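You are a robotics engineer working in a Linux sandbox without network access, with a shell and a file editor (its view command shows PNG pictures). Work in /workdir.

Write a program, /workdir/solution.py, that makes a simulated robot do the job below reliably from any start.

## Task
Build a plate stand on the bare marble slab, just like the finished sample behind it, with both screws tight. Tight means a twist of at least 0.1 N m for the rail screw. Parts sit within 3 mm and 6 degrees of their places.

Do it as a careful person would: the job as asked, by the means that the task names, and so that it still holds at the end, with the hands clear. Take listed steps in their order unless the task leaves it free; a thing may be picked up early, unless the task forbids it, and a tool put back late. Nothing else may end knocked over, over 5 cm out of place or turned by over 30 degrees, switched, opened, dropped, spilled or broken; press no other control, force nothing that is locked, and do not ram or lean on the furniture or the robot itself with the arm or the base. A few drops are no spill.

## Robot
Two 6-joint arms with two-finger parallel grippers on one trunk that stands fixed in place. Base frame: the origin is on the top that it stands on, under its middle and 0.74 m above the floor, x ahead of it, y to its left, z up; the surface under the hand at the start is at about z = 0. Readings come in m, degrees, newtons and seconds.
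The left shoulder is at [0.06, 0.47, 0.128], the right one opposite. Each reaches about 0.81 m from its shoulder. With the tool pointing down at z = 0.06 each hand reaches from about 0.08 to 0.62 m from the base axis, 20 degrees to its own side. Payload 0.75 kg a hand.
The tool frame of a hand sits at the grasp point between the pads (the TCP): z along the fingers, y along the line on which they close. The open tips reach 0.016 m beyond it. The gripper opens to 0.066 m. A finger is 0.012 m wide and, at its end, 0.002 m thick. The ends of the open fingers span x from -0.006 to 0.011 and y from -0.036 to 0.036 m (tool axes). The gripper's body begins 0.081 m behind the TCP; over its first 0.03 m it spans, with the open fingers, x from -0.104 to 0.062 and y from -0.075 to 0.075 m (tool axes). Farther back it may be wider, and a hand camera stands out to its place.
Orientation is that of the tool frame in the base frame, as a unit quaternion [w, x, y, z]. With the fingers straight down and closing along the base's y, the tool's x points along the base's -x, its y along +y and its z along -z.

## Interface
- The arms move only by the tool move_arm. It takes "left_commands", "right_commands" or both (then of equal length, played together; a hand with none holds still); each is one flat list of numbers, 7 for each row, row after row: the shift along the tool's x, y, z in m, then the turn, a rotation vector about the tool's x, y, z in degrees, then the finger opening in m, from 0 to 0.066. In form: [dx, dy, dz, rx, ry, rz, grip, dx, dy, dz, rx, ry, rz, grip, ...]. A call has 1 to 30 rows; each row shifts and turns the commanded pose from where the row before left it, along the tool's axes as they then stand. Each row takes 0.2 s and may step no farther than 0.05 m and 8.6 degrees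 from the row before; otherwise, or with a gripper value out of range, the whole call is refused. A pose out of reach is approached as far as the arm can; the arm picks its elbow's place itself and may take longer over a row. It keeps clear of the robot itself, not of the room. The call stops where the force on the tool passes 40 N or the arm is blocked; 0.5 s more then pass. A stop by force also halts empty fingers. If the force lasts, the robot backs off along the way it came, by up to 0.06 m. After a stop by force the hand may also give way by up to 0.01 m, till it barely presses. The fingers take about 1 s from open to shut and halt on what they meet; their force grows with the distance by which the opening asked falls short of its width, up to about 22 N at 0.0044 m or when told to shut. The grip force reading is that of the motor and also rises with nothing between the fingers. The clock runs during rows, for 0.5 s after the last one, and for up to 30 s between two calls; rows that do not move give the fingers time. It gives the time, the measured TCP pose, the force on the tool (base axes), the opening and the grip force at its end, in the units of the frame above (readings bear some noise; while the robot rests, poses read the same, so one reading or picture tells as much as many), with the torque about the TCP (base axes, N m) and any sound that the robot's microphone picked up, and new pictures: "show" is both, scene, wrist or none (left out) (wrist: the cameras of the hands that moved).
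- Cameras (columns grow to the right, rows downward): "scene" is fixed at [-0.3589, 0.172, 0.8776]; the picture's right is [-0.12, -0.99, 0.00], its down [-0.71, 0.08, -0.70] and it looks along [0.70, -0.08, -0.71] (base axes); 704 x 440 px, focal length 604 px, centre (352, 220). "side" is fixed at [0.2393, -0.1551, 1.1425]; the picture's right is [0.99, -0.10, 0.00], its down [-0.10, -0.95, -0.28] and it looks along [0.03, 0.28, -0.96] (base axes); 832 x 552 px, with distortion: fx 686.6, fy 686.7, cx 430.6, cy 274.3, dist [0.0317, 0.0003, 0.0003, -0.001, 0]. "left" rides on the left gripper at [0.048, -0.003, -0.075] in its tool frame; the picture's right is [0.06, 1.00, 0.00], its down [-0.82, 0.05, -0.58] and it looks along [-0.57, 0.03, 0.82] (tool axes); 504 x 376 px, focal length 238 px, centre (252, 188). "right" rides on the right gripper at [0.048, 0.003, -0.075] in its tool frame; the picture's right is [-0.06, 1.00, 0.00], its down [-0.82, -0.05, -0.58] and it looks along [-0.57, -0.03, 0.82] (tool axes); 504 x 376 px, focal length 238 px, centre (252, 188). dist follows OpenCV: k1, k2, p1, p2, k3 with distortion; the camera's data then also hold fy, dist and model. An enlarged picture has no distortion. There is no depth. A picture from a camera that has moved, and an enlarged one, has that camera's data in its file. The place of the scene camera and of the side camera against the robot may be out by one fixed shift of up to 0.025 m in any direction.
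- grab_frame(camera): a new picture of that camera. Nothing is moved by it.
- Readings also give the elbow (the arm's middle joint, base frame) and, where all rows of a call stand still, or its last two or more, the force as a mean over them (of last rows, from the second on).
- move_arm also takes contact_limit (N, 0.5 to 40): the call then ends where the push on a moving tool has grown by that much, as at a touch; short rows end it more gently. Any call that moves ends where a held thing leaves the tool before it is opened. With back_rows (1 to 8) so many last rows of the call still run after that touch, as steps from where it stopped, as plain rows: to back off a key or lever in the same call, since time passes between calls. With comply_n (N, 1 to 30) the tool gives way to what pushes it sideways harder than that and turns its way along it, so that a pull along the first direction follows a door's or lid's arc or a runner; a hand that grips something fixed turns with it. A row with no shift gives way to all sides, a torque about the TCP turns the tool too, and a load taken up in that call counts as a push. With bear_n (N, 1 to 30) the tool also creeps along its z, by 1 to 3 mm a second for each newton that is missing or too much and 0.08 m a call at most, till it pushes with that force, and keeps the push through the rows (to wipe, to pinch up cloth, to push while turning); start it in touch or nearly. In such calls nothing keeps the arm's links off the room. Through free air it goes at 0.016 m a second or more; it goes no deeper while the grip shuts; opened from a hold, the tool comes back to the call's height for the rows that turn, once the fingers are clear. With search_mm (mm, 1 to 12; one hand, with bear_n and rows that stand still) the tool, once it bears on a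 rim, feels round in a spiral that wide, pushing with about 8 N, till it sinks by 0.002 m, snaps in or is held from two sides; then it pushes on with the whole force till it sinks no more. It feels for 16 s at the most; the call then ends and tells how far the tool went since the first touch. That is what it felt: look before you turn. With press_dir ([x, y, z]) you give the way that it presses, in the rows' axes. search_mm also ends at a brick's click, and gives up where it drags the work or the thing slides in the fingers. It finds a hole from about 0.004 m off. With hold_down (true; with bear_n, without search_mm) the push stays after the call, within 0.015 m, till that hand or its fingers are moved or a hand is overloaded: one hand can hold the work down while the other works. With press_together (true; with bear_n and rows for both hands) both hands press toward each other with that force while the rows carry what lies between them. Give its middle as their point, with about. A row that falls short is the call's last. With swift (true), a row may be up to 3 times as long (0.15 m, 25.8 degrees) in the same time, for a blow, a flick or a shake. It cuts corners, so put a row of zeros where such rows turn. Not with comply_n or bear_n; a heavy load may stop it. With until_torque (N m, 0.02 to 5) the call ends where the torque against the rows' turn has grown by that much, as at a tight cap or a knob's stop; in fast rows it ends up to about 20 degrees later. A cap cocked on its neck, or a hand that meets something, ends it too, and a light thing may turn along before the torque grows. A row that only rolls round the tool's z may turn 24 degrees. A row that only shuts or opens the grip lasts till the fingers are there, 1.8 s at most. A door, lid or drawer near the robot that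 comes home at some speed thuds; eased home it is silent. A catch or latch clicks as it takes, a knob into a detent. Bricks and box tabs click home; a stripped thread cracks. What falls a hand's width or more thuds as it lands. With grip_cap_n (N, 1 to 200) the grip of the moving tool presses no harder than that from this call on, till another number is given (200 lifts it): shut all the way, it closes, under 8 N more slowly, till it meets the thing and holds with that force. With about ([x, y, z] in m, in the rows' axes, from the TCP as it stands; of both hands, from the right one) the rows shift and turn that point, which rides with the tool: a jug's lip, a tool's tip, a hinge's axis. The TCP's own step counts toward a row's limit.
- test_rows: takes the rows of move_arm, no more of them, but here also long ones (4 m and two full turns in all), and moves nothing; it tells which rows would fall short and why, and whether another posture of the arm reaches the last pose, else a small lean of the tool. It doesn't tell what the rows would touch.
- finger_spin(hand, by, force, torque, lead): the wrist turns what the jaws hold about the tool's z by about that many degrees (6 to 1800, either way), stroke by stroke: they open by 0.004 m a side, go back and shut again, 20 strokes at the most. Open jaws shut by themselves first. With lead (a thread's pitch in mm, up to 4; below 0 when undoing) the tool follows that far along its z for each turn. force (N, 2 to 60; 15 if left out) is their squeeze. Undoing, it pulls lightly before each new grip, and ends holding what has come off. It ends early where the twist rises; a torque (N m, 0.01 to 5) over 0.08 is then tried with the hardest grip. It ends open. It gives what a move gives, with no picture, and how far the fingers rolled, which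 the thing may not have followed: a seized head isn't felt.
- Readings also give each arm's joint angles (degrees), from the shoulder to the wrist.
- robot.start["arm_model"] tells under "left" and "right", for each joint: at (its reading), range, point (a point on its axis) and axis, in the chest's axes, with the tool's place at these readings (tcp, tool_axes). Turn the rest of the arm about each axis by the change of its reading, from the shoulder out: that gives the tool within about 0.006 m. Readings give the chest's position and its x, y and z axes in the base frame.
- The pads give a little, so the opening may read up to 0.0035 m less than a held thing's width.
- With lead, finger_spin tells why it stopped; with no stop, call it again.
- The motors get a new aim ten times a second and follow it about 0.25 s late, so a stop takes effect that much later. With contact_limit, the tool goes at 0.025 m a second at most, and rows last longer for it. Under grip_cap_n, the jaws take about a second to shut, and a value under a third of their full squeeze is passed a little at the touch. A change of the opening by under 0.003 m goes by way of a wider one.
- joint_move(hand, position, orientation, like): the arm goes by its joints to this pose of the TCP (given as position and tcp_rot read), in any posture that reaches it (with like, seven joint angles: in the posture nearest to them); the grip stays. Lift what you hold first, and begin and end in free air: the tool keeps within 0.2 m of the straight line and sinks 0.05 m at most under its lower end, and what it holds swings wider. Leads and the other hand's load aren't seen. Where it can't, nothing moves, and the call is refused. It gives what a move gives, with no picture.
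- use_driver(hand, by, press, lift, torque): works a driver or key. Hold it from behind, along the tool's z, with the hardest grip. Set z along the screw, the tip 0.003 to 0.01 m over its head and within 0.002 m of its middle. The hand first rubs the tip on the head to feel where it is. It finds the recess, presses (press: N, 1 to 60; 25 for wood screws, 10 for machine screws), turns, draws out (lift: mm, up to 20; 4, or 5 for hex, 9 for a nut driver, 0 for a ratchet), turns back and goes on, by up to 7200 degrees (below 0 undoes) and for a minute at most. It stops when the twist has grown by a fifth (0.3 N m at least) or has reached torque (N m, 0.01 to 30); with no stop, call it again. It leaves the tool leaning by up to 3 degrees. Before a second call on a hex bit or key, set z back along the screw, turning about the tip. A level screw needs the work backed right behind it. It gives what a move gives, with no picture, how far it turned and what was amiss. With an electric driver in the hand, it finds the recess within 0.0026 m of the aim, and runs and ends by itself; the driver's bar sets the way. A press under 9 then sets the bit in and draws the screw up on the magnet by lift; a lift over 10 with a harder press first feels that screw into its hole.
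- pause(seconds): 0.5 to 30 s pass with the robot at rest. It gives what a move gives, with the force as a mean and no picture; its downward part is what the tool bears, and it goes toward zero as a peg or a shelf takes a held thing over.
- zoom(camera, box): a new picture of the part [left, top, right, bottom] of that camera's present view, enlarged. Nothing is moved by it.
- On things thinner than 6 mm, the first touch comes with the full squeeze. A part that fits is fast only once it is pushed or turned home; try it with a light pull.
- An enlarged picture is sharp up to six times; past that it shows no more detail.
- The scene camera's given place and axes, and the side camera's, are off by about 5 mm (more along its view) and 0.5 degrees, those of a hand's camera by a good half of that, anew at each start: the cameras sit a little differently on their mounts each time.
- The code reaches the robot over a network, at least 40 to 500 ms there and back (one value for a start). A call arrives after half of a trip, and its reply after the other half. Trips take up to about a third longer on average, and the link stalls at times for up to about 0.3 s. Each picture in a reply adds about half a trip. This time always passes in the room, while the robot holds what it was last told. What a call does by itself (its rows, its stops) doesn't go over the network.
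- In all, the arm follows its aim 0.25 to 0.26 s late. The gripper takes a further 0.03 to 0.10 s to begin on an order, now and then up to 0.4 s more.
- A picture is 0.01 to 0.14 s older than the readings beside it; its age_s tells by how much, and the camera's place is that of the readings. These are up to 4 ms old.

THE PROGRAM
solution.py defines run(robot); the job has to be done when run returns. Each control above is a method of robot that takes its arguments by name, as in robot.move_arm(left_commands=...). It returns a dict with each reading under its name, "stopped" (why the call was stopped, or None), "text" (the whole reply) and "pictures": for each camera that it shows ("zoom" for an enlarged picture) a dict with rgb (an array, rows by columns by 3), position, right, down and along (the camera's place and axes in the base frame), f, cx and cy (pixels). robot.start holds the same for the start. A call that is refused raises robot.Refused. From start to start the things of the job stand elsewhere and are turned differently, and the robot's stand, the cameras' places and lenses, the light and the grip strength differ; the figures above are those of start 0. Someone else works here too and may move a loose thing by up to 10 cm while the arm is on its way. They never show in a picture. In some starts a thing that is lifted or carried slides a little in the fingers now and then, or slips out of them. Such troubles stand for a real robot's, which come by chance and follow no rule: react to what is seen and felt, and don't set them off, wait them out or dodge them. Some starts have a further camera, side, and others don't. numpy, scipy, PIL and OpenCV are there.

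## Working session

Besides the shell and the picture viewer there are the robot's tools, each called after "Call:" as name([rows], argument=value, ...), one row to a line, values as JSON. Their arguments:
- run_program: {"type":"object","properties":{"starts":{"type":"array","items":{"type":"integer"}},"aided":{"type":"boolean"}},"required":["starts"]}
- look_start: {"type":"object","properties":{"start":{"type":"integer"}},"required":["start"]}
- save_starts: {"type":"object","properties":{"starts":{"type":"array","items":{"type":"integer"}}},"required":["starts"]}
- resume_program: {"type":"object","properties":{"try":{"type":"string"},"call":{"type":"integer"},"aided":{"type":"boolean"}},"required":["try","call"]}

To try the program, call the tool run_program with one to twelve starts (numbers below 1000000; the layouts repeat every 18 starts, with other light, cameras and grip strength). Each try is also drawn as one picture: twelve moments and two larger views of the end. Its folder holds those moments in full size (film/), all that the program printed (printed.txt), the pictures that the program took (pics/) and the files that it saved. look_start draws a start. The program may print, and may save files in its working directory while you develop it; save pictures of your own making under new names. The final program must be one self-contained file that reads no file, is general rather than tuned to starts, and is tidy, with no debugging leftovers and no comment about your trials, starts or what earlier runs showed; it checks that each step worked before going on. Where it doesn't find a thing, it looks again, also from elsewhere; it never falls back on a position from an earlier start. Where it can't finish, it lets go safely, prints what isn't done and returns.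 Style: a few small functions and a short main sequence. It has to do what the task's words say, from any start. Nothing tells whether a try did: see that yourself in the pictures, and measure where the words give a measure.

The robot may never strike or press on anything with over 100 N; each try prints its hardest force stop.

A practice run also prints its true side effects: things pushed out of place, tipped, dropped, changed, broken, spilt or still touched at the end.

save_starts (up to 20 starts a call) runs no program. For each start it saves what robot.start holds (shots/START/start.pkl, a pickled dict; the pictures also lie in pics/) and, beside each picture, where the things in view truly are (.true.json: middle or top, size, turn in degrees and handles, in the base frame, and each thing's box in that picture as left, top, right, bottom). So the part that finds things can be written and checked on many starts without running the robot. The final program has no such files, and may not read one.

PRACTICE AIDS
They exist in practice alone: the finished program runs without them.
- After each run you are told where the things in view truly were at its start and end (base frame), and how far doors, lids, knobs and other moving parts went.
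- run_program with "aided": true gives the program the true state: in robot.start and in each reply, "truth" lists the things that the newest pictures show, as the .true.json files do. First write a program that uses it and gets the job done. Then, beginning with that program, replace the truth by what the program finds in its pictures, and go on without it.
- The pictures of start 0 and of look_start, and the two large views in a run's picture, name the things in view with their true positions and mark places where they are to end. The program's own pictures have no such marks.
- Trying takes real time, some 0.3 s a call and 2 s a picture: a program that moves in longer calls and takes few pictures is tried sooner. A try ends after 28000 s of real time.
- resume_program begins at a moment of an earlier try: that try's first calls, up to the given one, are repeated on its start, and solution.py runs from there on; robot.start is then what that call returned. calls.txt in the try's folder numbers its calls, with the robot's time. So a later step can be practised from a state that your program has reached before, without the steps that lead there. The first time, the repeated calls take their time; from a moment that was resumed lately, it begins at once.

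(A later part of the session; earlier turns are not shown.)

```bash
cd /workdir; cat src/b_vision.py src/c_things.py
```

```text
# ---------------------------------------------------------------- pictures

# How what lies outside an edge differs from the inside: in brightness, in red over blue, in strength of colour.
LIGHT, WARM, VIVID = np.eye(3)
DARK, COLD, OTHER = -LIGHT, -WARM, np.zeros(3)
AREA, CELL = (-0.08, -0.2, 0.7, 0.68), 0.002
FINGER_HULL = np.array([(x, y, z) for xs, ys, z in (((-0.002, 0.011), (-0.0005, 0.003), 0.016),
                                                   ((0.022,), (0.001, 0.09), -0.042),
                                                   ((-0.025,), (0.001, 0.09), -0.07)) for x in xs for y in ys])


class View:
    """A picture of the hand's camera: its brightness, warmth and colour, and what the fingers leave clear."""

    def __init__(self, arm, picture):
        self.arm, self.q, self.f = arm, arm.q, picture["f"]
        self.centre = np.array([picture["cx"], picture["cy"]]) - 0.5
        light = cv2.GaussianBlur((np.float32(picture["rgb"]) / 255) ** 2.2, (0, 0), 0.7)
        self.bright, self.warm = light.mean(2), light[..., 0] - light[..., 2]
        self.vivid = self.warm / (self.bright + 0.01)
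        self.clear = cv2.erode(np.ones(self.bright.shape, np.uint8), np.ones((5, 5)), borderValue=0)
        finger = FINGER_HULL + [0, arm.opening / 2, 0]
        self.clear = self.without(apply(arm.pose, finger * [1, side, 1]) for side in (-1, 1)).clear

    def without(self, bodies):
        """The same view, with all blanked out that these bodies of points may hide."""
        view, hidden = copy(self), np.zeros_like(self.clear)
        for points in (apply(inv(self.camera), body) for body in bodies):
            if (points[:, 2] > 0).any():
                cv2.fillConvexPoly(hidden, cv2.convexHull(np.int32(self.pixels(points))), 1)
        view.clear = self.clear & (1 - cv2.dilate(hidden, np.ones((5, 5))))
        return view

    @property
    def camera(self):
        return self.arm.tool_at(self.q) @ self.arm.mount

    def pixels(self, points):
        return points[..., :2] / np.maximum(points[..., 2:], 0.002) * self.f + self.centre


def edge(points, along, outward, outside):
    """Edge samples: place, direction, outward direction, and how the outside differs from the inside."""
    return np.hstack([np.broadcast_to(part, (len(points), np.shape(part)[-1]))
                      for part in (points, along, outward, outside)])


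def line(start, end, outward, outside, step=0.004):
    way = np.subtract(end, start)
    count = max(2, int(norm(way) / step))
    return edge(start + (np.arange(count)[:, None] + 0.5) / count * way, way / norm(way), outward, outside)


def circle(centre, radius, outside, count=16):
    angle = np.arange(count) * 2 * np.pi / count
    outward = np.c_[np.cos(angle), np.sin(angle), 0 * angle]
    return edge(centre + radius * outward, np.cross([0, 0, 1], outward), outward, outside)


def facing(edges, eye, sign=1):
    """The samples on the side toward the eye, or with sign -1 away from it."""
    sight = eye - edges[:, :3]
    return edges[sign * (sight * edges[:, 6:9]).sum(1) > 0]


def rectangle(size, z, outside):
    a, b = size[0] / 2, size[1] / 2
    return np.vstack([line((-a, s * b, z), (a, s * b, z), (0, s, 0), outside) for s in (-1, 1)]
                     + [line((s * a, -b, z), (s * a, b, z), (s, 0, 0), outside) for s in (-1, 1)])


def cylinder(eye, radius, low, high, outside, bevel=0.0, step=0.003):
    """The outline of an upright cylinder, as the eye sees it."""
    angle = np.arctan2(eye[1], eye[0]) + np.array([-1, 1]) * np.arccos(min(radius / norm(eye[:2]), 1))
    sides = [line(radius * n + (0, 0, low + bevel), radius * n + (0, 0, high - bevel), n, outside, step)
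             for n in np.c_[np.cos(angle), np.sin(angle), [0, 0]]]
    count = max(24, int(6 * radius / step))
    ends = [facing(circle((0, 0, z), radius - bevel / 4, outside, count), eye, sign * np.sign(eye[2] - z))
            for z, sign in ((low + 0.4 * bevel, 1), (high - 0.4 * bevel, -1))]
    return np.vstack(sides + ends)


def lathed(eye, profile, low, high, outside, step=0.002):
    """The outline, between two heights, of an upright body with a profile (heights, radii), as the eye sees it."""
    z = np.repeat(np.arange(low + step / 2, high, step), 2)
    radius, above_it, below_it = (np.interp(z + offset, *profile) for offset in (0, step / 2, -step / 2))
    slope = (above_it - below_it) / step
    cosine = (radius + slope * (eye[2] - z)) / norm(eye[:2])
    angle = np.arctan2(eye[1], eye[0]) + np.arccos(np.clip(cosine, -1, 1)) * (-1) ** np.arange(len(z))
    points = np.c_[radius * np.cos(angle), radius * np.sin(angle), z]
    outward = np.c_[np.cos(angle), np.sin(angle), -slope]
    along = np.cross(outward, eye - points)
    return edge(points, along / norm(along, axis=1, keepdims=True), outward, outside)[abs(cosine) < 1]


def unhidden(edges, eye, profile):
    """The samples that a lathed body doesn't hide itself."""
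    rays = edges[:, None, :3] + np.linspace(0.01, 0.8, 60)[:, None] * (eye - edges[:, None, :3])
    depth = np.interp(rays[..., 2], *profile, left=0, right=0) - norm(rays[..., :2], axis=2)
    return edges[depth.max(1) < 0.0002]


def moved(model, place):
    """An edge model that stands at a place in another frame."""
    def edges(eye):
        samples = model(apply(inv(place), eye))
        return edge(apply(place, samples[:, :3]), samples[:, 3:6] @ place[:3, :3].T,
                    samples[:, 6:9] @ place[:3, :3].T, samples[:, 9:])
    return edges


def above(model, place, z):
    """What is left of an edge model that stands at a place, above the level z there."""
    def edges(eye):
        samples = model(eye)
        return samples[apply(place, samples[:, :3])[:, 2] > z + 0.001]
    return edges


def find_edges(view, placed, edges, reach):
    """Looks for each edge sample across its direction, within reach pixels."""
    at = view.pixels(apply(placed, edges[:, :3]))
    along, outward = (view.pixels(apply(placed, edges[:, :3] + 1e-4 * edges[:, k:k + 3])) - at for k in (3, 6))
    normal = along[:, ::-1] * [1, -1] / (norm(along, axis=1, keepdims=True) + 1e-9)
    normal *= np.sign((normal * outward).sum(1, keepdims=True))
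    offsets = np.arange(-reach - 1, reach + 1.01, 0.5)
    probes = (at[:, None] + offsets[:, None] * normal[:, None]).transpose(2, 0, 1)[::-1]
    clear = map_coordinates(view.clear, probes, order=0) > 0
    levels = np.array([map_coordinates(channel, probes, order=1) for channel in (view.bright, view.warm, view.vivid)])
    levels[:2] /= levels[0].mean(1, keepdims=True) + 0.01
    steps = (levels[..., 2:] - levels[..., :-2]) * (clear[:, 2:] & clear[:, :-2])
    slope = np.where(edges[:, 9:].any(1, keepdims=True), (edges.T[9:, :, None] * steps).sum(0), norm(steps[:2], axis=0))
    best = np.argmax(slope[:, 1:-1] * np.exp(-0.5 * (offsets[2:-2] / reach) ** 2), axis=1) + 1
    before, peak, after = (slope[np.arange(len(best)), best + k] for k in (-1, 0, 1))
    visible = clear[:, len(offsets) // 2]
    found = visible & (peak > 0.06) & (peak >= np.maximum(before, after)) & (before * after != 0)
    offset = offsets[best + 1] + 0.25 * (before - after) / np.minimum(before - 2 * peak + after, -1e-9)
    return visible, found, at + offset[:, None] * normal, normal


class Fit:
    """The pose of an edge model in a view, fitted from a guess that is good to spread (m and radians)."""

    def __init__(self, view, model, guess, spread, reaches=(8, 5, 3, 2, 2)):
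        origin, prior = inv(view.camera) @ guess, np.diag(1 / np.square([*spread, 0.2]))
        self.view, self.placed, glare = view, origin, 0.0
        for reach in reaches:
            edges = model(inv(self.placed)[:3, 3])
            visible, found, seen, normal = find_edges(view, self.placed, edges, reach)
            points, side, seen, normal = edges[found, :3], np.sign(edges[found, 9:].sum(1)), seen[found], normal[found]
            for scale in np.maximum(reach / np.array([2, 4, 6]), 0.4):
                local = apply(self.placed, points)
                error = ((view.pixels(local) - seen) * normal).sum(1) + glare * side
                pull = np.c_[normal, -(normal * local[:, :2]).sum(1) / local[:, 2]] * view.f / local[:, 2:]
                pull = pull @ self.placed[:3, :3]
                slopes = np.c_[pull, np.cross(points, pull), side]
                weight = 0.5 / (scale * (1 + (error / scale) ** 2)) ** 2
                stiffness = slopes.T @ (slopes * weight[:, None]) + prior
                push = slopes.T @ (weight * error) + prior @ [*to_vector(inv(origin) @ self.placed), glare]
                step = -np.linalg.solve(stiffness, push)
                self.placed, glare = self.placed @ from_vector(step[:6]), glare + step[6]
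        self.doubt = inv(stiffness)[:6, :6]
        self.count, self.visible = (abs(error) < 1).sum(), visible.sum()
        self.share = self.count / max(self.visible, 1)

    @property
    def pose(self):
        return self.view.camera @ self.placed


def plan(view, channel, z, area, cell, frame=np.eye(4)):
    """A picture redrawn as a map of the level z over area (x0, y0, x1, y1), and where that map is valid."""
    to_camera = inv(view.camera) @ frame @ np.array([[cell, 0, area[0]], [0, cell, area[1]], [0, 0, z], [0, 0, 1]])
    lens = np.array([[view.f, 0, view.centre[0]], [0, view.f, view.centre[1]], [0, 0, 1]])
    size = tuple(int(round((area[k + 2] - area[k]) / cell)) for k in (0, 1))
    drawn, valid = (cv2.warpPerspective(np.float32(layer), lens @ to_camera[:3], size,
                                        flags=cv2.INTER_LINEAR | cv2.WARP_INVERSE_MAP)
                    for layer in (channel, view.clear))
    return drawn, np.float32(valid > 0.99)


def correlate(image, kernel):
    return cv2.filter2D(image, -1, np.float32(kernel), borderType=cv2.BORDER_CONSTANT)


def kernel_grid(radius, cell, yaw):
    """The coordinates, in the frame of a part turned by yaw, of the cells round it."""
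    y, x = np.mgrid[-int(radius / cell):int(radius / cell) + 1, -int(radius / cell):int(radius / cell) + 1] * cell
    return x * np.cos(yaw) + y * np.sin(yaw), y * np.cos(yaw) - x * np.sin(yaw)


def patch_mean(drawn, valid, patch):
    """At each place of a map, its mean under a patch, and the share of the patch that is valid."""
    cover = correlate(valid, patch / patch.sum())
    return correlate(drawn * valid, patch / patch.sum()) / np.maximum(cover, 0.3), cover


def peaks(scores, yaws, area, cell, count, apart):
    """The best places in a stack of score maps, one map for each yaw: (score, pose)."""
    best, which, found = np.max(scores, 0), np.argmax(scores, 0), []
    for _ in range(count):
        j, i = np.unravel_index(np.argmax(best), best.shape)
        found.append((best[j, i], on_table(area[0] + i * cell, area[1] + j * cell, yaws[which[j, i]])))
        cv2.circle(best, (int(i), int(j)), int(apart / cell), -9, -1)
    return found


def spot_map(views, z, radius, outside):
    """How much each place on the level z looks like a disc that differs so from what is round it."""
    x, y = kernel_grid(radius + 0.006, CELL, 0)
    distance, sector = np.hypot(x, y), np.round(np.arctan2(y, x) / (np.pi / 4)) % 4
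    around = abs(distance - radius - 0.003) < 0.0025
    patches = [distance < radius - 0.0005] + [around & (sector == k) for k in range(4)]
    total, weights = 0, 0.05
    for view in views:
        channel = outside[0] * np.log(view.bright + 0.01) + outside[2] * view.vivid
        drawn, valid = plan(view, channel, z, AREA, CELL)
        means, seen = np.moveaxis([patch_mean(drawn, valid, patch) for patch in patches], 1, 0)
        weight = np.clip(2 * seen.min(0) - 0.8, 0, 1)
        contrast = 0.75 * means[1:].min(0) + 0.25 * means[1:].mean(0) - means[0]
        total, weights = total + weight * np.tanh(2 * contrast), weights + weight
    return np.float32(total / weights)


def spot(views, marks, yaws, count=6):
    """Likely poses of a thing that shows as discs: (x, y, z, radius, outside)."""
    marks = [(*mark[:4], tuple(mark[4])) for mark in marks]
    maps = {kind: spot_map(views, *kind) for kind in {mark[2:] for mark in marks}}
    scores = []
    for yaw in yaws:
        steps = apply(turn(2, yaw), [(*mark[:2], 0) for mark in marks])[:, :2] / CELL
        layers = [cv2.warpAffine(maps[mark[2:]], np.c_[np.eye(2), -step], maps[mark[2:]].shape[::-1])
                  for mark, step in zip(marks, steps)]
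        scores.append(np.mean(layers, 0) - 0.5 * np.std(layers, 0))
    return peaks(scores, yaws, AREA, CELL, count, 0.012)


# ---------------------------------------------------------------- things

TABLE = SimpleNamespace(pose=np.eye(4), top=0.0)
ALL_ROUND = np.radians(np.arange(-180, 180, 15))


def cloud(low, high, step=0.005):
    """Points on the faces of a box."""
    sides = [np.linspace(a, b, int((b - a) / step) + 2) for a, b in zip(low, high)]
    points = np.stack(np.meshgrid(*sides), -1).reshape(-1, 3)
    return points[((points == low) | (points == high)).any(1)]


def solid(size, step=0.005):
    return cloud(np.multiply(size, (-0.5, -0.5, 0)), np.multiply(size, (0.5, 0.5, 1)), step)


def post(radius, height):
    rim = circle((0, 0, 0), radius, OTHER, int(radius / 0.001) + 3)[:, :3]
    return np.vstack([rim + (0, 0, z) for z in np.linspace(0, height, int(height / 0.005) + 2)])


def grip_at(point, pitch, depth=0.0):
    """A pose of the tool in a part's frame, facing its -y, that has the point between the pads."""
    return tool_pose(point, -90, pitch) @ shift(-PAD, 0, -depth)


class Thing:
    """Something to be seen and kept clear of. Its seat is its pose on its base: a thing, the arm or the table."""
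    base = seat = None
    sure, alias = 0.45, 0.0

    @property
    def pose(self):
        return self.base.pose @ self.seat

    @property
    def root(self):
        return self.base.root if isinstance(self.base, Thing) else self

    def settle(self, base, place):
        self.base, self.seat = base, inv(base.pose) @ place


class Slab(Thing):
    name, top, points = "slab", SLAB[2], solid(SLAB, 0.01)

    def edges(self, eye):
        ring = [facing(circle((0, RING_Y, z), radius, (LIGHT / 2 + COLD) * way, 32), eye, way * side)
                for radius, way in ((0.029, 1), (0.026, -1)) for z, side in ((self.top, 1), (0.025, -1))]
        inserts = [circle((x, RAIL_Y + RAIL_END, self.top), 0.0052, LIGHT + COLD / 2) for x in RAIL_X]
        return np.vstack([rectangle(SLAB, self.top, DARK), *ring, *inserts])


class Block(Thing):
    """The block that the pegs and screws stand in at first."""
    name, top, points = "block", 0.0215, cloud((-0.042, -0.13, 0), (0.042, 0.095, 0.022))
    yaws, alias, pulled = np.radians(np.arange(0, 360, 2)), 0.036, False

    def __init__(self):
        self.slots = []

    def stock(self, part, x, y):
        part.base, part.seat = self, shift(x, y, 0.006)
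        self.slots.append((part, part.seat))
        return part

    @property
    def marks(self):
        return [(*slot[:2, 3], part.length + slot[2, 3] - 0.001, part.radius, part.surround) if part.base is self
                else (*slot[:2, 3], self.top, part.shank, LIGHT) for part, slot in self.slots]

    def edges(self, eye):
        return np.vstack([moved(above(part.edges, slot, self.top), slot)(eye) if part.base is self
                          else circle((*slot[:2, 3], self.top), part.shank + 0.0007, LIGHT)
                          for part, slot in self.slots])


class Part(Thing):
    """A part of the stand. Its foot meets the rim of its place at the height entry over its home on its support."""
    spins, turns, askew = ALL_ROUND, ALL_ROUND, 0
    foot, swings, slender, vantage, placed = (0, 0, 0), False, False, None, False
    play = np.array([0.003, 0.0003, 0.003, 0.005, 0.05, 0.005])

    def __init__(self, support, home):
        self.support, self.home = support, home

    @property
    def height(self):
        return apply(inv(self.support.pose @ self.home) @ self.pose, self.foot)[2]


class Beaker(Part):
    name, width, gap, entry, sure = "beaker", 0.0487, OPEN, 0.008, 0.2
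    points, yaws = post(0.025, 0.085), [0]
    grips = [grip_at((0, 0, z), pitch) for z, pitch in ((0.05, 32), (0.05, 42), (0.06, 20))]
    marks = [(0, 0, z, 0.025, VIVID) for z in (0.085, 0.04, 0.001)]

    def edges(self, eye):
        wall = cylinder(eye, 0.0245, 0, 0.085, LIGHT / 2 + WARM, 0.0015)
        return np.vstack([wall[wall[:, 2] < 0.083], facing(circle((0, 0, 0.085), 0.025, DARK, 40), eye),
                          facing(circle((0, 0, 0.085), 0.025, OTHER, 40), eye, -1),
                          circle((0, 0, 0.085), 0.0218, LIGHT, 40)])


class Rail(Part):
    name, width, gap, entry, top, alias = "rail", 0.0216, 0.033, 0.014, RAIL[2], 0.038
    points, foot, swings, vantage = solid(RAIL), (0, -RAIL_END, 0), True, tool_pose((0, 0.085, 0.125), -90, 5)
    spins, turns, yaws = (0, np.pi), (0,), np.radians(np.arange(0, 180, 2))
    grips = [grip_at((0, y, 0.021 + abs(pitch) / 15000), pitch)
             for y in (0, 0.02, -0.02, 0.04, -0.04) for pitch in (12, 0, 25, -12, 40)]
    holes = [(y, 0.00515) for y in PEG_HOLES] + [(y, 0.0033) for y in (-RAIL_END, RAIL_END)]
    marks = [(0, y, RAIL[2], radius, LIGHT) for y, radius in holes]

    def edges(self, eye):
        return np.vstack([rectangle(RAIL, self.top, COLD), *(circle((0, y, self.top), r, WARM) for y, r in self.holes)])


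class Screw(Part):
    name, width, gap, entry = "screw", 0.0098, 0.022, 0.022
    length, radius, shank, surround, travel, tight = 0.032, 0.0055, 0.003, VIVID, 0.006, False
    points, turns, vantage = post(0.0055, 0.032), (0,), tool_pose((0, 0, 0.062), -90)
    slender, play = True, np.array([0.0007, 0.0004, 0.0007, 0.03, 0.05, 0.005])
    grips = [grip_at((0, 0, 0.03), pitch, 0.012) for pitch in (0, 15, -15, 30)]

    def edges(self, eye):
        shank = cylinder(eye, 0.0031, 0, 0.028, VIVID + WARM, 0.0008, 0.001)
        shank = shank[shank[:, 2] < 0.028 - self.radius * (eye[2] - 0.028) / norm(eye[:2])]
        head = cylinder(eye, self.radius, 0.028, self.length, VIVID, 0.0008, 0.001)
        return shank if isinstance(self.base, Arm) else np.vstack([shank, head])


class Peg(Part):
    name, width, gap, entry = "peg", 0.0086, 0.024, 0.015
    radius, shank, surround = 0.005, 0.005, DARK
    slender, play = True, np.array([0.0007, 0.0003, 0.0007, 0.005, 0.05, 0.005])

    def __init__(self, support, home, length):
        super().__init__(support, home)
        self.length, self.points = length, post(self.radius, length)
        self.grips = [grip_at((0, 0, length - 0.015), pitch) for pitch in (25, 12, 0, 35, -15)]

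    def edges(self, eye):
        return cylinder(eye, self.radius, 0, self.length, OTHER, 0.002)


class Driver(Part):
    """The screwdriver. Its frame lies on the table under the place where it is gripped; axis is that of its tip."""
    name, width, gap, sure, hold, depth = "screwdriver", 0.0325, 0.055, 0.4, 0.16, 0.007
    profile = np.array([(0, 1), (4, 2.5), (99, 2.5), (99.6, 7.1), (101.6, 9.9), (106.6, 13.1), (112.6, 13.5), (123, 12.2),
                        (135, 14.1), (150, 16.2), (195.7, 16.4), (200.7, 14.6), (204, 9.8), (205.5, 0)]).T / 1000
    axis = shift(0, -hold, 0.005) @ turn(0, 0.061 - np.pi / 2)
    centre = shift(y=-0.05)
    points = apply(axis, np.vstack([post(0.003, 0.1), post(0.0155, 0.105) + (0, 0, 0.1)]))
    spins, askew, yaws = np.radians(np.arange(-30, 31, 5)), 1000, np.radians(np.arange(0, 360, 4))
    grips = [grip_at((0, 0, 0.015), pitch, 0.007) for pitch in (44, 35)]
    marks = [(0, 0.031, 0.017, 0.016, DARK - VIVID / 2), (0, -0.051, 0.015, 0.013, DARK - VIVID / 2),
             (0, -0.016, 0.017, 0.016, LIGHT + VIVID)]

    @property
    def tip(self):
        return apply(self.seat, self.axis[:3, 3])

    @property
    def middle(self):
        return apply(self.seat @ self.axis, (0, 0, self.hold))

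    @property
    def slid(self):
        """How far it has slid out of the fingers."""
        return norm(self.tip - (0, 0, self.depth)) - self.hold

    def point_at(self, tip):
        """Notes that it has turned in the fingers, so that its tip is here."""
        old, new = (way / norm(way) for way in (self.tip - self.middle, tip - self.middle))
        turned = from_vector([*tip, *np.cross(old, new) / np.sinc(np.arccos(min(old @ new, 1)) / np.pi)])
        self.seat = turned @ pose(-self.tip) @ self.seat

    def outline(self, eye):
        yellow = DARK + COLD
        bands = [lathed(eye, self.profile, *band) for band in (
            (0, 0.013, LIGHT, 0.001), (0.016, 0.098, VIVID), (0.1, 0.127, yellow, 0.001), (0.13, 0.187, VIVID),
            (0.19, 0.2055, yellow, 0.001))]
        for z, way, outside in ((0.0145, -1, DARK), (0.128, 1, yellow), (0.1887, -1, yellow)):
            ring = facing(circle((0, 0, z), np.interp(z, *self.profile), outside, 32), eye)
            bands.append(edge(ring[:, :3], ring[:, 3:6], (0, 0, way), outside))
        return unhidden(np.vstack(bands), eye, self.profile)

    def edges(self, eye):
        return moved(self.outline, self.axis)(eye)
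```

```bash
cd /workdir; cat src/d_motion.py src/e_survey.py
```

```text
# ---------------------------------------------------------------- moving among the things

FINGER_SECTIONS = np.array([(-0.081, -0.03, 0.025, 0.043), (-0.04, -0.015, 0.02, 0.026), (-0.02, -0.008, 0.014, 0.016),
                            (0, -0.006, 0.011, 0.007), (TIP, -0.006, 0.011, 0.003)])
HAND_BODY = np.vstack([cloud((x0, -y, z0), (x1, y, z1), 0.012) for x0, x1, y, z0, z1 in (
    (-0.035, 0.025, 0.076, -0.11, -0.075), (0.02, 0.066, 0.016, -0.098, -0.066), (-0.105, 0, 0.028, -0.15, -0.081),
    (-0.035, 0.035, 0.04, -0.2, -0.11))])
ROBOT_BODY = np.vstack([post(0.05, 0.06), post(0.022, 0.17), post(0.1, 0.02) + SHOULDER * (1, 1, 0),
                        post(0.06, 0.1) + SHOULDER * (1, 1, 0)])
BEHIND_SLAB = np.vstack([cloud((x, -0.1, 0), (0.4, y, z), 0.01) for x, y, z in (
    (0.243, 0.22, 0.02), (0.265, 0.22, 0.04), (0.272, 0.22, 0.09), (0.29, 0.22, 0.13))]
    + [cloud((0.255, 0.22, 0), (0.4, 0.38, 0.06), 0.01)])
HIGH, LOW, NEAR_BY = 0.135, 0.065, 0.05


def hand_points(opening):
    levels = np.linspace(-0.081, TIP, 17)
    sections = zip(*(np.interp(levels, FINGER_SECTIONS[:, 0], column) for column in FINGER_SECTIONS.T))
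    finger = np.array([(x, opening / 2 + y, z) for z, x0, x1, thick in sections
                       for x in np.linspace(x0, x1, 5) for y in np.linspace(0, thick, 3)])
    return np.vstack([finger, finger * (1, -1, 1), HAND_BODY])


def clearance(room, body, tools):
    """The least distance between a body that rides on the tool and the room, up to 2 cm."""
    points = np.vstack([apply(tool, body) for tool in tools])
    gap = room.query(points[points[:, 2] < 0.15], distance_upper_bound=0.02)[0].min(initial=0.02)
    return gap if points[:, 2].min() > 0 else 0.0


def reachable(tool):
    q = inverse(tool)
    return q is not None and q[2] > np.radians(34)


def within_reach(tool):
    """A pose, drawn toward the shoulder or away from it as far as is needed to reach it."""
    way = (SHOULDER - tool[:3, 3]) * [1, 1, 0]
    for part in sorted(np.arange(-0.6, 0.6, 0.01), key=abs):
        if reachable(pose(part * way) @ tool):
            return pose(part * way) @ tool
    raise Trouble("a pose is out of reach")


def strain(room, body, tool, others):
    """How awkward a pose is to work at, with the other poses that go with it; infinite if it can't be done."""
    tools = [tool, *others]
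    if not all(map(reachable, tools)):
        return np.inf
    q, gap = np.array([inverse(each) for each in tools]), clearance(room, body, tools)
    if gap < 0.0025 or abs(q - q[0]).max() > 1.2:
        return np.inf
    margin = np.minimum(q - JOINT_LOW, JOINT_HIGH - q).min()
    return (q[0, 3] / 0.8) ** 2 + (q[0, 5] / 2) ** 2 + 0.1 / (margin + 0.02) + (0.012 / gap) ** 2


def raised(tool, body, level):
    lack = level - apply(tool, body)[:, 2].min()
    return within_reach(shift(z=lack) @ tool) if lack > 0 else tool


def backed_off(tool, level):
    """A pose, drawn back along the fingers till their tips are at a level, and no less than NEAR_BY."""
    return tool @ shift(z=min(-NEAR_BY, TIP + (level - tool[2, 3]) / tool[2, 2]))


class Bench:
    """The things on the table, and the arm among them."""

    def __init__(self, arm):
        self.arm, self.slab, self.block = arm, Slab(), Block()
        self.beaker = Beaker(self.slab, shift(0, RING_Y, SLAB[2]))
        self.rails = [Rail(self.slab, shift(x, RAIL_Y, SLAB[2])) for x in RAIL_X[::-1]]
        self.driver, self.screws, self.pegs = Driver(None, None), [], []
        for rail, length, x in zip(self.rails, (0.105, 0.065), (0.024, -0.024)):
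            self.screws.append(self.block.stock(Screw(rail, shift(0, RAIL_END, -0.002)), x, -0.112))
            self.pegs += [self.block.stock(Peg(rail, shift(0, y, 0.005), length), x, 0.036 * (2 - k))
                          for k, y in enumerate(PEG_HOLES)]
        self.parts = [self.beaker, *self.rails, *self.screws, *self.pegs]

    @property
    def held(self):
        return next((part for part in (*self.parts, self.driver) if part.base is self.arm), None)

    def room(self, without=None):
        things = [thing for thing in (self.slab, self.block, self.driver, *self.parts)
                  if thing is not without and thing.root.base is TABLE]
        behind = [apply(self.slab.pose, BEHIND_SLAB)] if self.slab.base else []
        return cKDTree(np.vstack([ROBOT_BODY, *behind, *(apply(thing.pose, thing.points) for thing in things)]))

    def travel(self, tool, lowest=0.0):
        """Goes up, across and down to a pose, no higher than is needed to pass over everything."""
        arm, part, room = self.arm, self.held, self.room()
        body = (np.vstack([hand_points(part.width), apply(part.seat, part.points)]) if part
                else hand_points(max(arm.grip, arm.opening)))
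        ways = []
        for level in np.arange(lowest, 0.19, 0.012):
            ends = [raised(end, body, level) for end in (arm.pose, tool)]
            path = [raised(step, body, level) for step in arm.sweep(*ends)]
            ways.append((min(clearance(room, body, path), 0.011), -level, path))
            if ways[-1][0] > 0.01:
                break
        path = max(ways, key=lambda way: way[:2])[2]
        for leg in (straight(arm.pose, path[0]), path, straight(path[-1], tool)):
            if norm(to_vector(inv(arm.pose) @ leg[-1]) / np.repeat([0.003, 0.02], 3)) > 1:
                arm.follow(leg)


# ---------------------------------------------------------------- calibrating on the slab, and finding the parts

LOOSE = np.repeat([0.03, 0.1], 3)
FLAT = np.array([0.006, 0.006, 0.001, 0.005, 0.005, 0.05])
NEAR = np.array([0.002, 0.002, 0.001, 0.005, 0.005, 0.015])
SLAB_VIEWS = ((-90, 0, 0), (-75, 25, 0), (-60, 5, 22), (-50, 10, -25), (0, 0, 0), (20, 0, -20),
              (-125, 15, 10), (-165, 0, 15))
OVERVIEWS = [[tool_pose((x, y, 0.27), yaw) for y in ys] for x, yaw, ys in (
    (0.31, -90, (0.1, 0.25, 0.4, 0.55)), (0.22, -60, (0.15, 0.25, 0.35)), (0.42, -100, (0.2, 0.35, 0.5, 0.65)))]
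BEHIND_VIEWS = [[tool_pose((x, y, z), yaw, 10) for y in (0.18, 0.06)] for x, z, yaw in ((0.15, 0.17, -90), (0.08, 0.2, -50))]


def spot_slab(view):
    """Places where a view shows a pale, unwarm oblong of the slab's size."""
    area, cell, yaws = (-0.1, -0.45, 0.75, 0.45), 0.005, np.radians(np.arange(-40, 41, 4))
    drawn, valid = plan(view, 0.3 * np.log(view.bright + 0.01) - abs(view.vivid), SLAB[2], area, cell)
    scores = []
    for yaw in yaws:
        x, y = kernel_grid(0.2, cell, yaw)
        beyond = np.maximum(abs(x) - SLAB[0] / 2, abs(y) - SLAB[1] / 2)
        inside, cover = patch_mean(drawn, valid, beyond < 0)
        outside, _ = patch_mean(drawn, valid, (beyond > 0) & (beyond < 0.025))
        scores.append((inside - outside) * np.clip(cover / 0.7, 0, 1))
    return [place for _, place in peaks(scores, yaws, area, cell, 2, 0.12)]


def find_slab(bench):
    for place, yaw in (((0.3, 0.17, 0.26), -90), ((0.24, 0.14, 0.26), -60), ((0.36, 0.2, 0.26), -110)):
        bench.travel(tool_pose(place, yaw), HIGH)
        view = bench.arm.look()
        fits = [Fit(view, bench.slab.edges, guess, LOOSE, (16, 16, 10, 6, 4, 2, 2)) for guess in spot_slab(view)]
        fits = [fit for fit in fits if fit.share > 0.6 and fit.count > 100]
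        if fits:
            return min(fits, key=lambda fit: fit.pose[0, 3])
    raise Trouble("the slab was not found")


def calibrate(arm, fits, nominal):
    """Finds the joint offsets, camera mount and lean of the stand that bring all sightings of the slab to agree."""
    spread = np.r_[[0.01] * 2, [0.06] * 3, [0.003] * 3, [0.005] * 3, 0.004, 0.01, 0.01, 1, 1, 1]
    floor = np.diag(np.repeat([1.5e-4, 5e-4], 3) ** 2)
    weights = [np.linalg.cholesky(inv(fit.doubt + floor)).T for fit in fits]

    def errors(x):
        arm.offsets, arm.mount = np.r_[0, x[:5]], nominal @ from_vector(x[5:11])
        arm.stand = pose(SHOULDER) @ from_vector([0, 0, *x[11:14], 0]) @ pose(-SHOULDER)
        back = inv(on_table(*x[14:]))
        return np.concatenate([w @ to_vector(back @ fit.pose) for w, fit in zip(weights, fits)] + [x / spread])

    start = np.r_[np.zeros(14), fits[-1].pose[:2, 3], heading(fits[-1].pose)]
    result = least_squares(errors, start, x_scale=np.minimum(spread, 0.03), max_nfev=6)
    result = least_squares(errors, result.x, x_scale=np.minimum(spread, 0.03), loss="cauchy", f_scale=2, max_nfev=6)
    misfit = np.sqrt(np.mean(errors(result.x) ** 2))
    return on_table(*result.x[14:]), misfit


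def study_slab(bench):
    """Looks at the bare slab from many sides and calibrates the arm on it."""
    arm, nominal = bench.arm, bench.arm.mount
    for _ in range(3):
        fits = [find_slab(bench)]
        slab, misfit = calibrate(arm, fits, nominal)
        for yaw, pitch, roll in SLAB_VIEWS:
            ahead = 0.08 * abs(np.sin(np.radians(yaw)))
            bench.travel(within_reach(slab @ tool_pose((0, 0.02, 0.02), yaw, pitch, roll) @ shift(ahead, 0, -0.19)), HIGH)
            fit = Fit(arm.look(), bench.slab.edges, slab, LOOSE, (16, 10, 6, 4, 2, 2))
            if fit.share > 0.6:
                fits.append(fit)
                slab, misfit = calibrate(arm, fits, nominal)
        if len(fits) >= len(SLAB_VIEWS) - 1 and misfit < 1.5:
            return bench.slab.settle(TABLE, slab)
    raise Trouble("the views of the slab do not agree")


def levelled(place):
    return on_table(*place[:2, 3], heading(place))


def refit(bench, thing, spread=NEAR, shifts=(0,)):
    """Takes a picture, and corrects from it the place of a thing, with all that it stands on."""
    root, view = thing.root, bench.arm.look()
    others = [part for part in (*bench.parts, bench.driver)
              if part is not thing and part.root.base and (part.root is not thing or thing is bench.slab)]
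    clear = view.without(apply(part.pose, part.points) for part in others)
    guess = levelled(root.seat) @ inv(root.seat) @ thing.pose
    fit = max((Fit(clear, thing.edges, guess @ shift(0, y), spread) for y in shifts), key=lambda f: f.count * f.share)
    if fit.share > 0.3 and fit.count > 25:
        root.seat = fit.pose @ inv(thing.pose) @ root.seat
    elif fit.share <= 0.3 and fit.visible > 40:
        root.base = None
        raise Trouble(f"the {thing.name} is not where it was")
    return view


def is_free(bench, place, thing):
    """Whether a place is neither the sample's nor that of another thing of the same kind."""
    x, y, _ = apply(inv(bench.slab.pose), place[:3, 3])
    twins = [part for part in bench.parts if part.name == thing.name and part.root.base is TABLE]
    return not (x > 0.24 and y < 0.22) and all(abs(apply(inv(twin.pose), place[:3, 3])[:2] / (0.02, 0.2)).max() > 1
                                               for twin in twins)


def survey(bench, things):
    """Finds things on the table, looking from one row of places and then from others."""
    behind = [[bench.slab.pose @ tool for tool in tools] for tools in BEHIND_VIEWS]
    for tools in behind + OVERVIEWS if bench.driver in things else OVERVIEWS + behind:
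        views = []
        for tool in tools:
            bench.arm.grip = OPEN
            bench.travel(within_reach(tool), HIGH)
            views.append(bench.arm.look())
        for thing in (thing for thing in things if not thing.base):
            for score, guess in spot(views, thing.marks, thing.yaws, 8):
                fit = max((Fit(view, thing.edges, guess, FLAT, (4, 3, 2, 2)) for view in views), key=lambda f: f.count)
                if score > thing.sure and fit.share > 0.4 and is_free(bench, guess, thing):
                    thing.settle(TABLE, levelled(fit.pose))
                    break
        if all(thing.base for thing in things):
            return
    raise Trouble("not found: " + ", ".join(thing.name for thing in things if not thing.base))
```

```bash
cd /workdir; cat src/f_parts.py
```

```text
# ---------------------------------------------------------------- taking a part

IN_HOLE = np.array([0.0008, 0.0008, 0.002, 0.04, 0.04, 0.02])


def sight(part, view, spread=IN_HOLE):
    """Corrects a part's seat on its base from a view."""
    fit = Fit(view, above(part.edges, part.seat, part.base.top), part.pose, spread, (8, 6, 4, 2, 2))
    if fit.share < 0.35:
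        raise Trouble(f"the {part.name} is not seen on the {part.base.name}")
    part.settle(part.base, fit.pose)


def locate(bench, part):
    """Corrects the place of a part that is to be taken from a new picture."""
    view = refit(bench, part.root, FLAT, part.root.alias * np.array([0, 1, -1]))
    if part.root is not part and part.name != "screw":
        sight(part, view)


def approach(tool):
    """The poses of the hand that go with a grip: before it, at it and after the lift."""
    return [tool @ shift(z=-NEAR_BY), tool @ shift(z=-NEAR_BY / 2), tool, shift(z=0.03) @ tool]


def placing(bench, part, grip, room):
    """The least awkward way to hold a part at its home with a grip: (strain, turn about its axis)."""
    body, options = hand_points(part.gap), []
    for angle in part.turns:
        tool = part.support.pose @ part.home @ turn(2, angle) @ grip
        others = [tool @ shift(z=-NEAR_BY), shift(z=part.entry + 0.03) @ tool]
        options.append((strain(room, body, tool, others), angle))
    return min(options)


def choose_grip(bench, part):
    """The turn about its axis and the grip that make both taking and placing a part least awkward."""
    room, body, options = bench.room(without=part), hand_points(part.gap), []
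    for rank, grip in enumerate(part.grips):
        later = (placing(bench, part, grip, room)[0] if part.support else 0) + 0.15 * rank
        for spin in part.spins if later < np.inf else ():
            tool = part.pose @ turn(2, spin) @ grip
            options.append((later + part.askew * spin**2 + strain(room, body, tool, approach(tool)), spin, grip))
    for cost, spin, grip in sorted(options, key=lambda option: option[0]):
        if cost < np.inf and bench.arm.can_reach(approach(part.pose @ turn(2, spin) @ grip)):
            return spin, grip
    if part.base is bench.block and not bench.block.pulled:
        pull_block(bench)
        return choose_grip(bench, part)
    raise Trouble("the hand can't get at the " + part.name)


def grasp(bench, part):
    """Closes the fingers on a part, after looking at it from afar and from near by; gives its turn in the grip."""
    arm = bench.arm
    if not part.root.base:
        survey(bench, [part.root])
    spin, grip = choose_grip(bench, part)

    def tool():
        return part.pose @ turn(2, spin) @ grip

    arm.grip = OPEN
    bench.travel(within_reach(backed_off(tool(), HIGH)), HIGH - 0.02)
    locate(bench, part)
    if norm(arm.pose[:3, 3] - tool()[:3, 3]) > NEAR_BY + 0.025:
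        arm.grip = min(OPEN, part.gap + 0.015)
        arm.move(tool() @ shift(z=-NEAR_BY))
        locate(bench, part)
    arm.fingers(part.gap)
    arm.move(tool() @ shift(z=-0.02), 0.6)
    arm.move(tool(), 0.3)
    if norm(arm.miss(tool(), (0, 0, 0))) > 0.0045:
        raise Trouble("the fingers met something beside the " + part.name)
    arm.fingers(0)
    if abs(arm.opening - part.width) > 0.002 + 0.03 * part.width:
        raise Trouble("the fingers missed the " + part.name)
    if part.home is None:
        part.home = levelled(part.pose)
    part.origin, part.grip, part.taken_at = (part.base, part.seat), grip, arm.pose
    part.base, part.seat = arm, pose((inv(arm.pose) @ tool())[:3, 3] * (1, 0, 1)) @ inv(grip)
    return spin


def fetch(bench, part):
    """Takes up a part; gives its turn in the grip."""
    arm, spin = bench.arm, grasp(bench, part)
    arm.move(shift(z=0.025) @ arm.pose, 0.25, free=False)
    if arm.opening < part.width / 2:
        raise Trouble(f"the {part.name} slipped out")
    return spin


def let_go(arm, part):
    arm.fingers(part.gap)
    arm.move(arm.pose @ shift(z=-0.02), 0.4, free=False)
    arm.grip = min(OPEN, part.gap + 0.015)
    arm.move(arm.pose @ shift(z=0.02 - NEAR_BY))


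def pull_block(bench):
    """Makes room for the hand: draws the block, by its last peg, a little away from the shoulder."""
    arm, block, peg = bench.arm, bench.block, bench.pegs[-1]
    block.pulled = True
    grasp(bench, peg)
    way = (block.pose[:3, 3] - SHOULDER) * (1, 1, 0)
    step = pose(0.038 * way / norm(way))
    arm.move(step @ arm.pose, 0.2, free=False)
    block.seat, (peg.base, peg.seat) = step @ block.seat, peg.origin
    let_go(arm, peg)
    refit(bench, block, FLAT)


# ---------------------------------------------------------------- putting it in its place

def inspect(part, view):
    """Finds how a part sits in the fingers, in which it may have swung; tells whether it was seen."""
    seats = [shift(PAD) @ turn(1, angle) @ shift(-PAD) @ part.seat for angle in (0, 0.07, -0.07, 0.15, -0.15)]
    model = above(part.edges, inv(part.support.pose) @ part.pose, part.support.top)
    fit, seat = max(((Fit(view, moved(model, seat), view.arm.pose, part.play), seat) for seat in seats),
                    key=lambda pair: pair[0].count)
    if fit.share > 0.28:
        part.settle(view.arm, fit.pose @ seat)
    return fit.share > 0.28


def lower(arm, part, target):
    """Lowers a part step by step till it is home or meets something; tells whether it has gone in."""
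    arm.follow([target(part.entry + height) for height in (0.02, 0.012, 0.005)], 0.4)
    for step, height in enumerate(np.linspace(part.entry - 0.005, -0.001, int(part.entry / 0.006) + 1)):
        arm.move(target(height), 0.2, free=False)
        if part.swings and step == 0:
            inspect(part, arm.look())
        if part.height > height + 0.0028:
            break
    return part.height < part.entry - 0.005


def spiral(count, step):
    """The count-th of some sideways shifts that lie ever farther round the middle."""
    return turn(2, 2.4 * count) @ shift(step * np.sqrt(max(count - 1, 0))) @ turn(2, -2.4 * count)


def view_home(bench, part):
    """Looks at the home of a part, from its vantage if it has one, and corrects the place of its support."""
    if part.vantage is not None:
        bench.travel(within_reach(part.support.pose @ part.home @ part.vantage), LOW if bench.held else 0.0)
    return refit(bench, part.support)


def insert(bench, part):
    """Brings the held part into its place, trying a little farther round each time that it lands on the rim."""
    arm, nudge = bench.arm, np.eye(4)
    angle = placing(bench, part, inv(part.seat), bench.room())[1]

    def target(height):
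        return part.support.pose @ part.home @ shift(z=height) @ nudge @ turn(2, angle) @ inv(part.seat)

    if part.swings:
        view_home(bench, part)
    bench.travel(target(part.entry + 0.022), LOW)
    for count in range(16):
        view, nudge = refit(bench, part.support), spiral(count, 0.0004)
        if not inspect(part, arm.zoom(view, part.pose[:3, 3]) if part.name == "screw" else view):
            raise Trouble(f"the {part.name} is not seen in the fingers")
        if lower(arm, part, target):
            return
        if part.slender and abs(part.height - part.entry) > 0.002:
            part.seat = part.seat @ shift(z=part.entry - part.height)
        arm.move(shift(z=0.015) @ arm.pose, 0.4)
    raise Trouble(f"the {part.name} does not go into its place")


def check(bench, part):
    """Looks whether a part is home."""
    if part.vantage is not None:
        bench.arm.grip = OPEN
    sight(part, view_home(bench, part), np.maximum(IN_HOLE, 0.002))
    if norm((part.seat - part.home)[:3, 3]) > 0.003:
        raise Trouble(f"the {part.name} is not home")


def mount(bench, part):
    """Takes a part to its place."""
    if part is not bench.held:
        fetch(bench, part)
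    insert(bench, part)
    part.base, part.seat = part.support, part.home
    let_go(bench.arm, part)
    check(bench, part)
    part.placed = True
```

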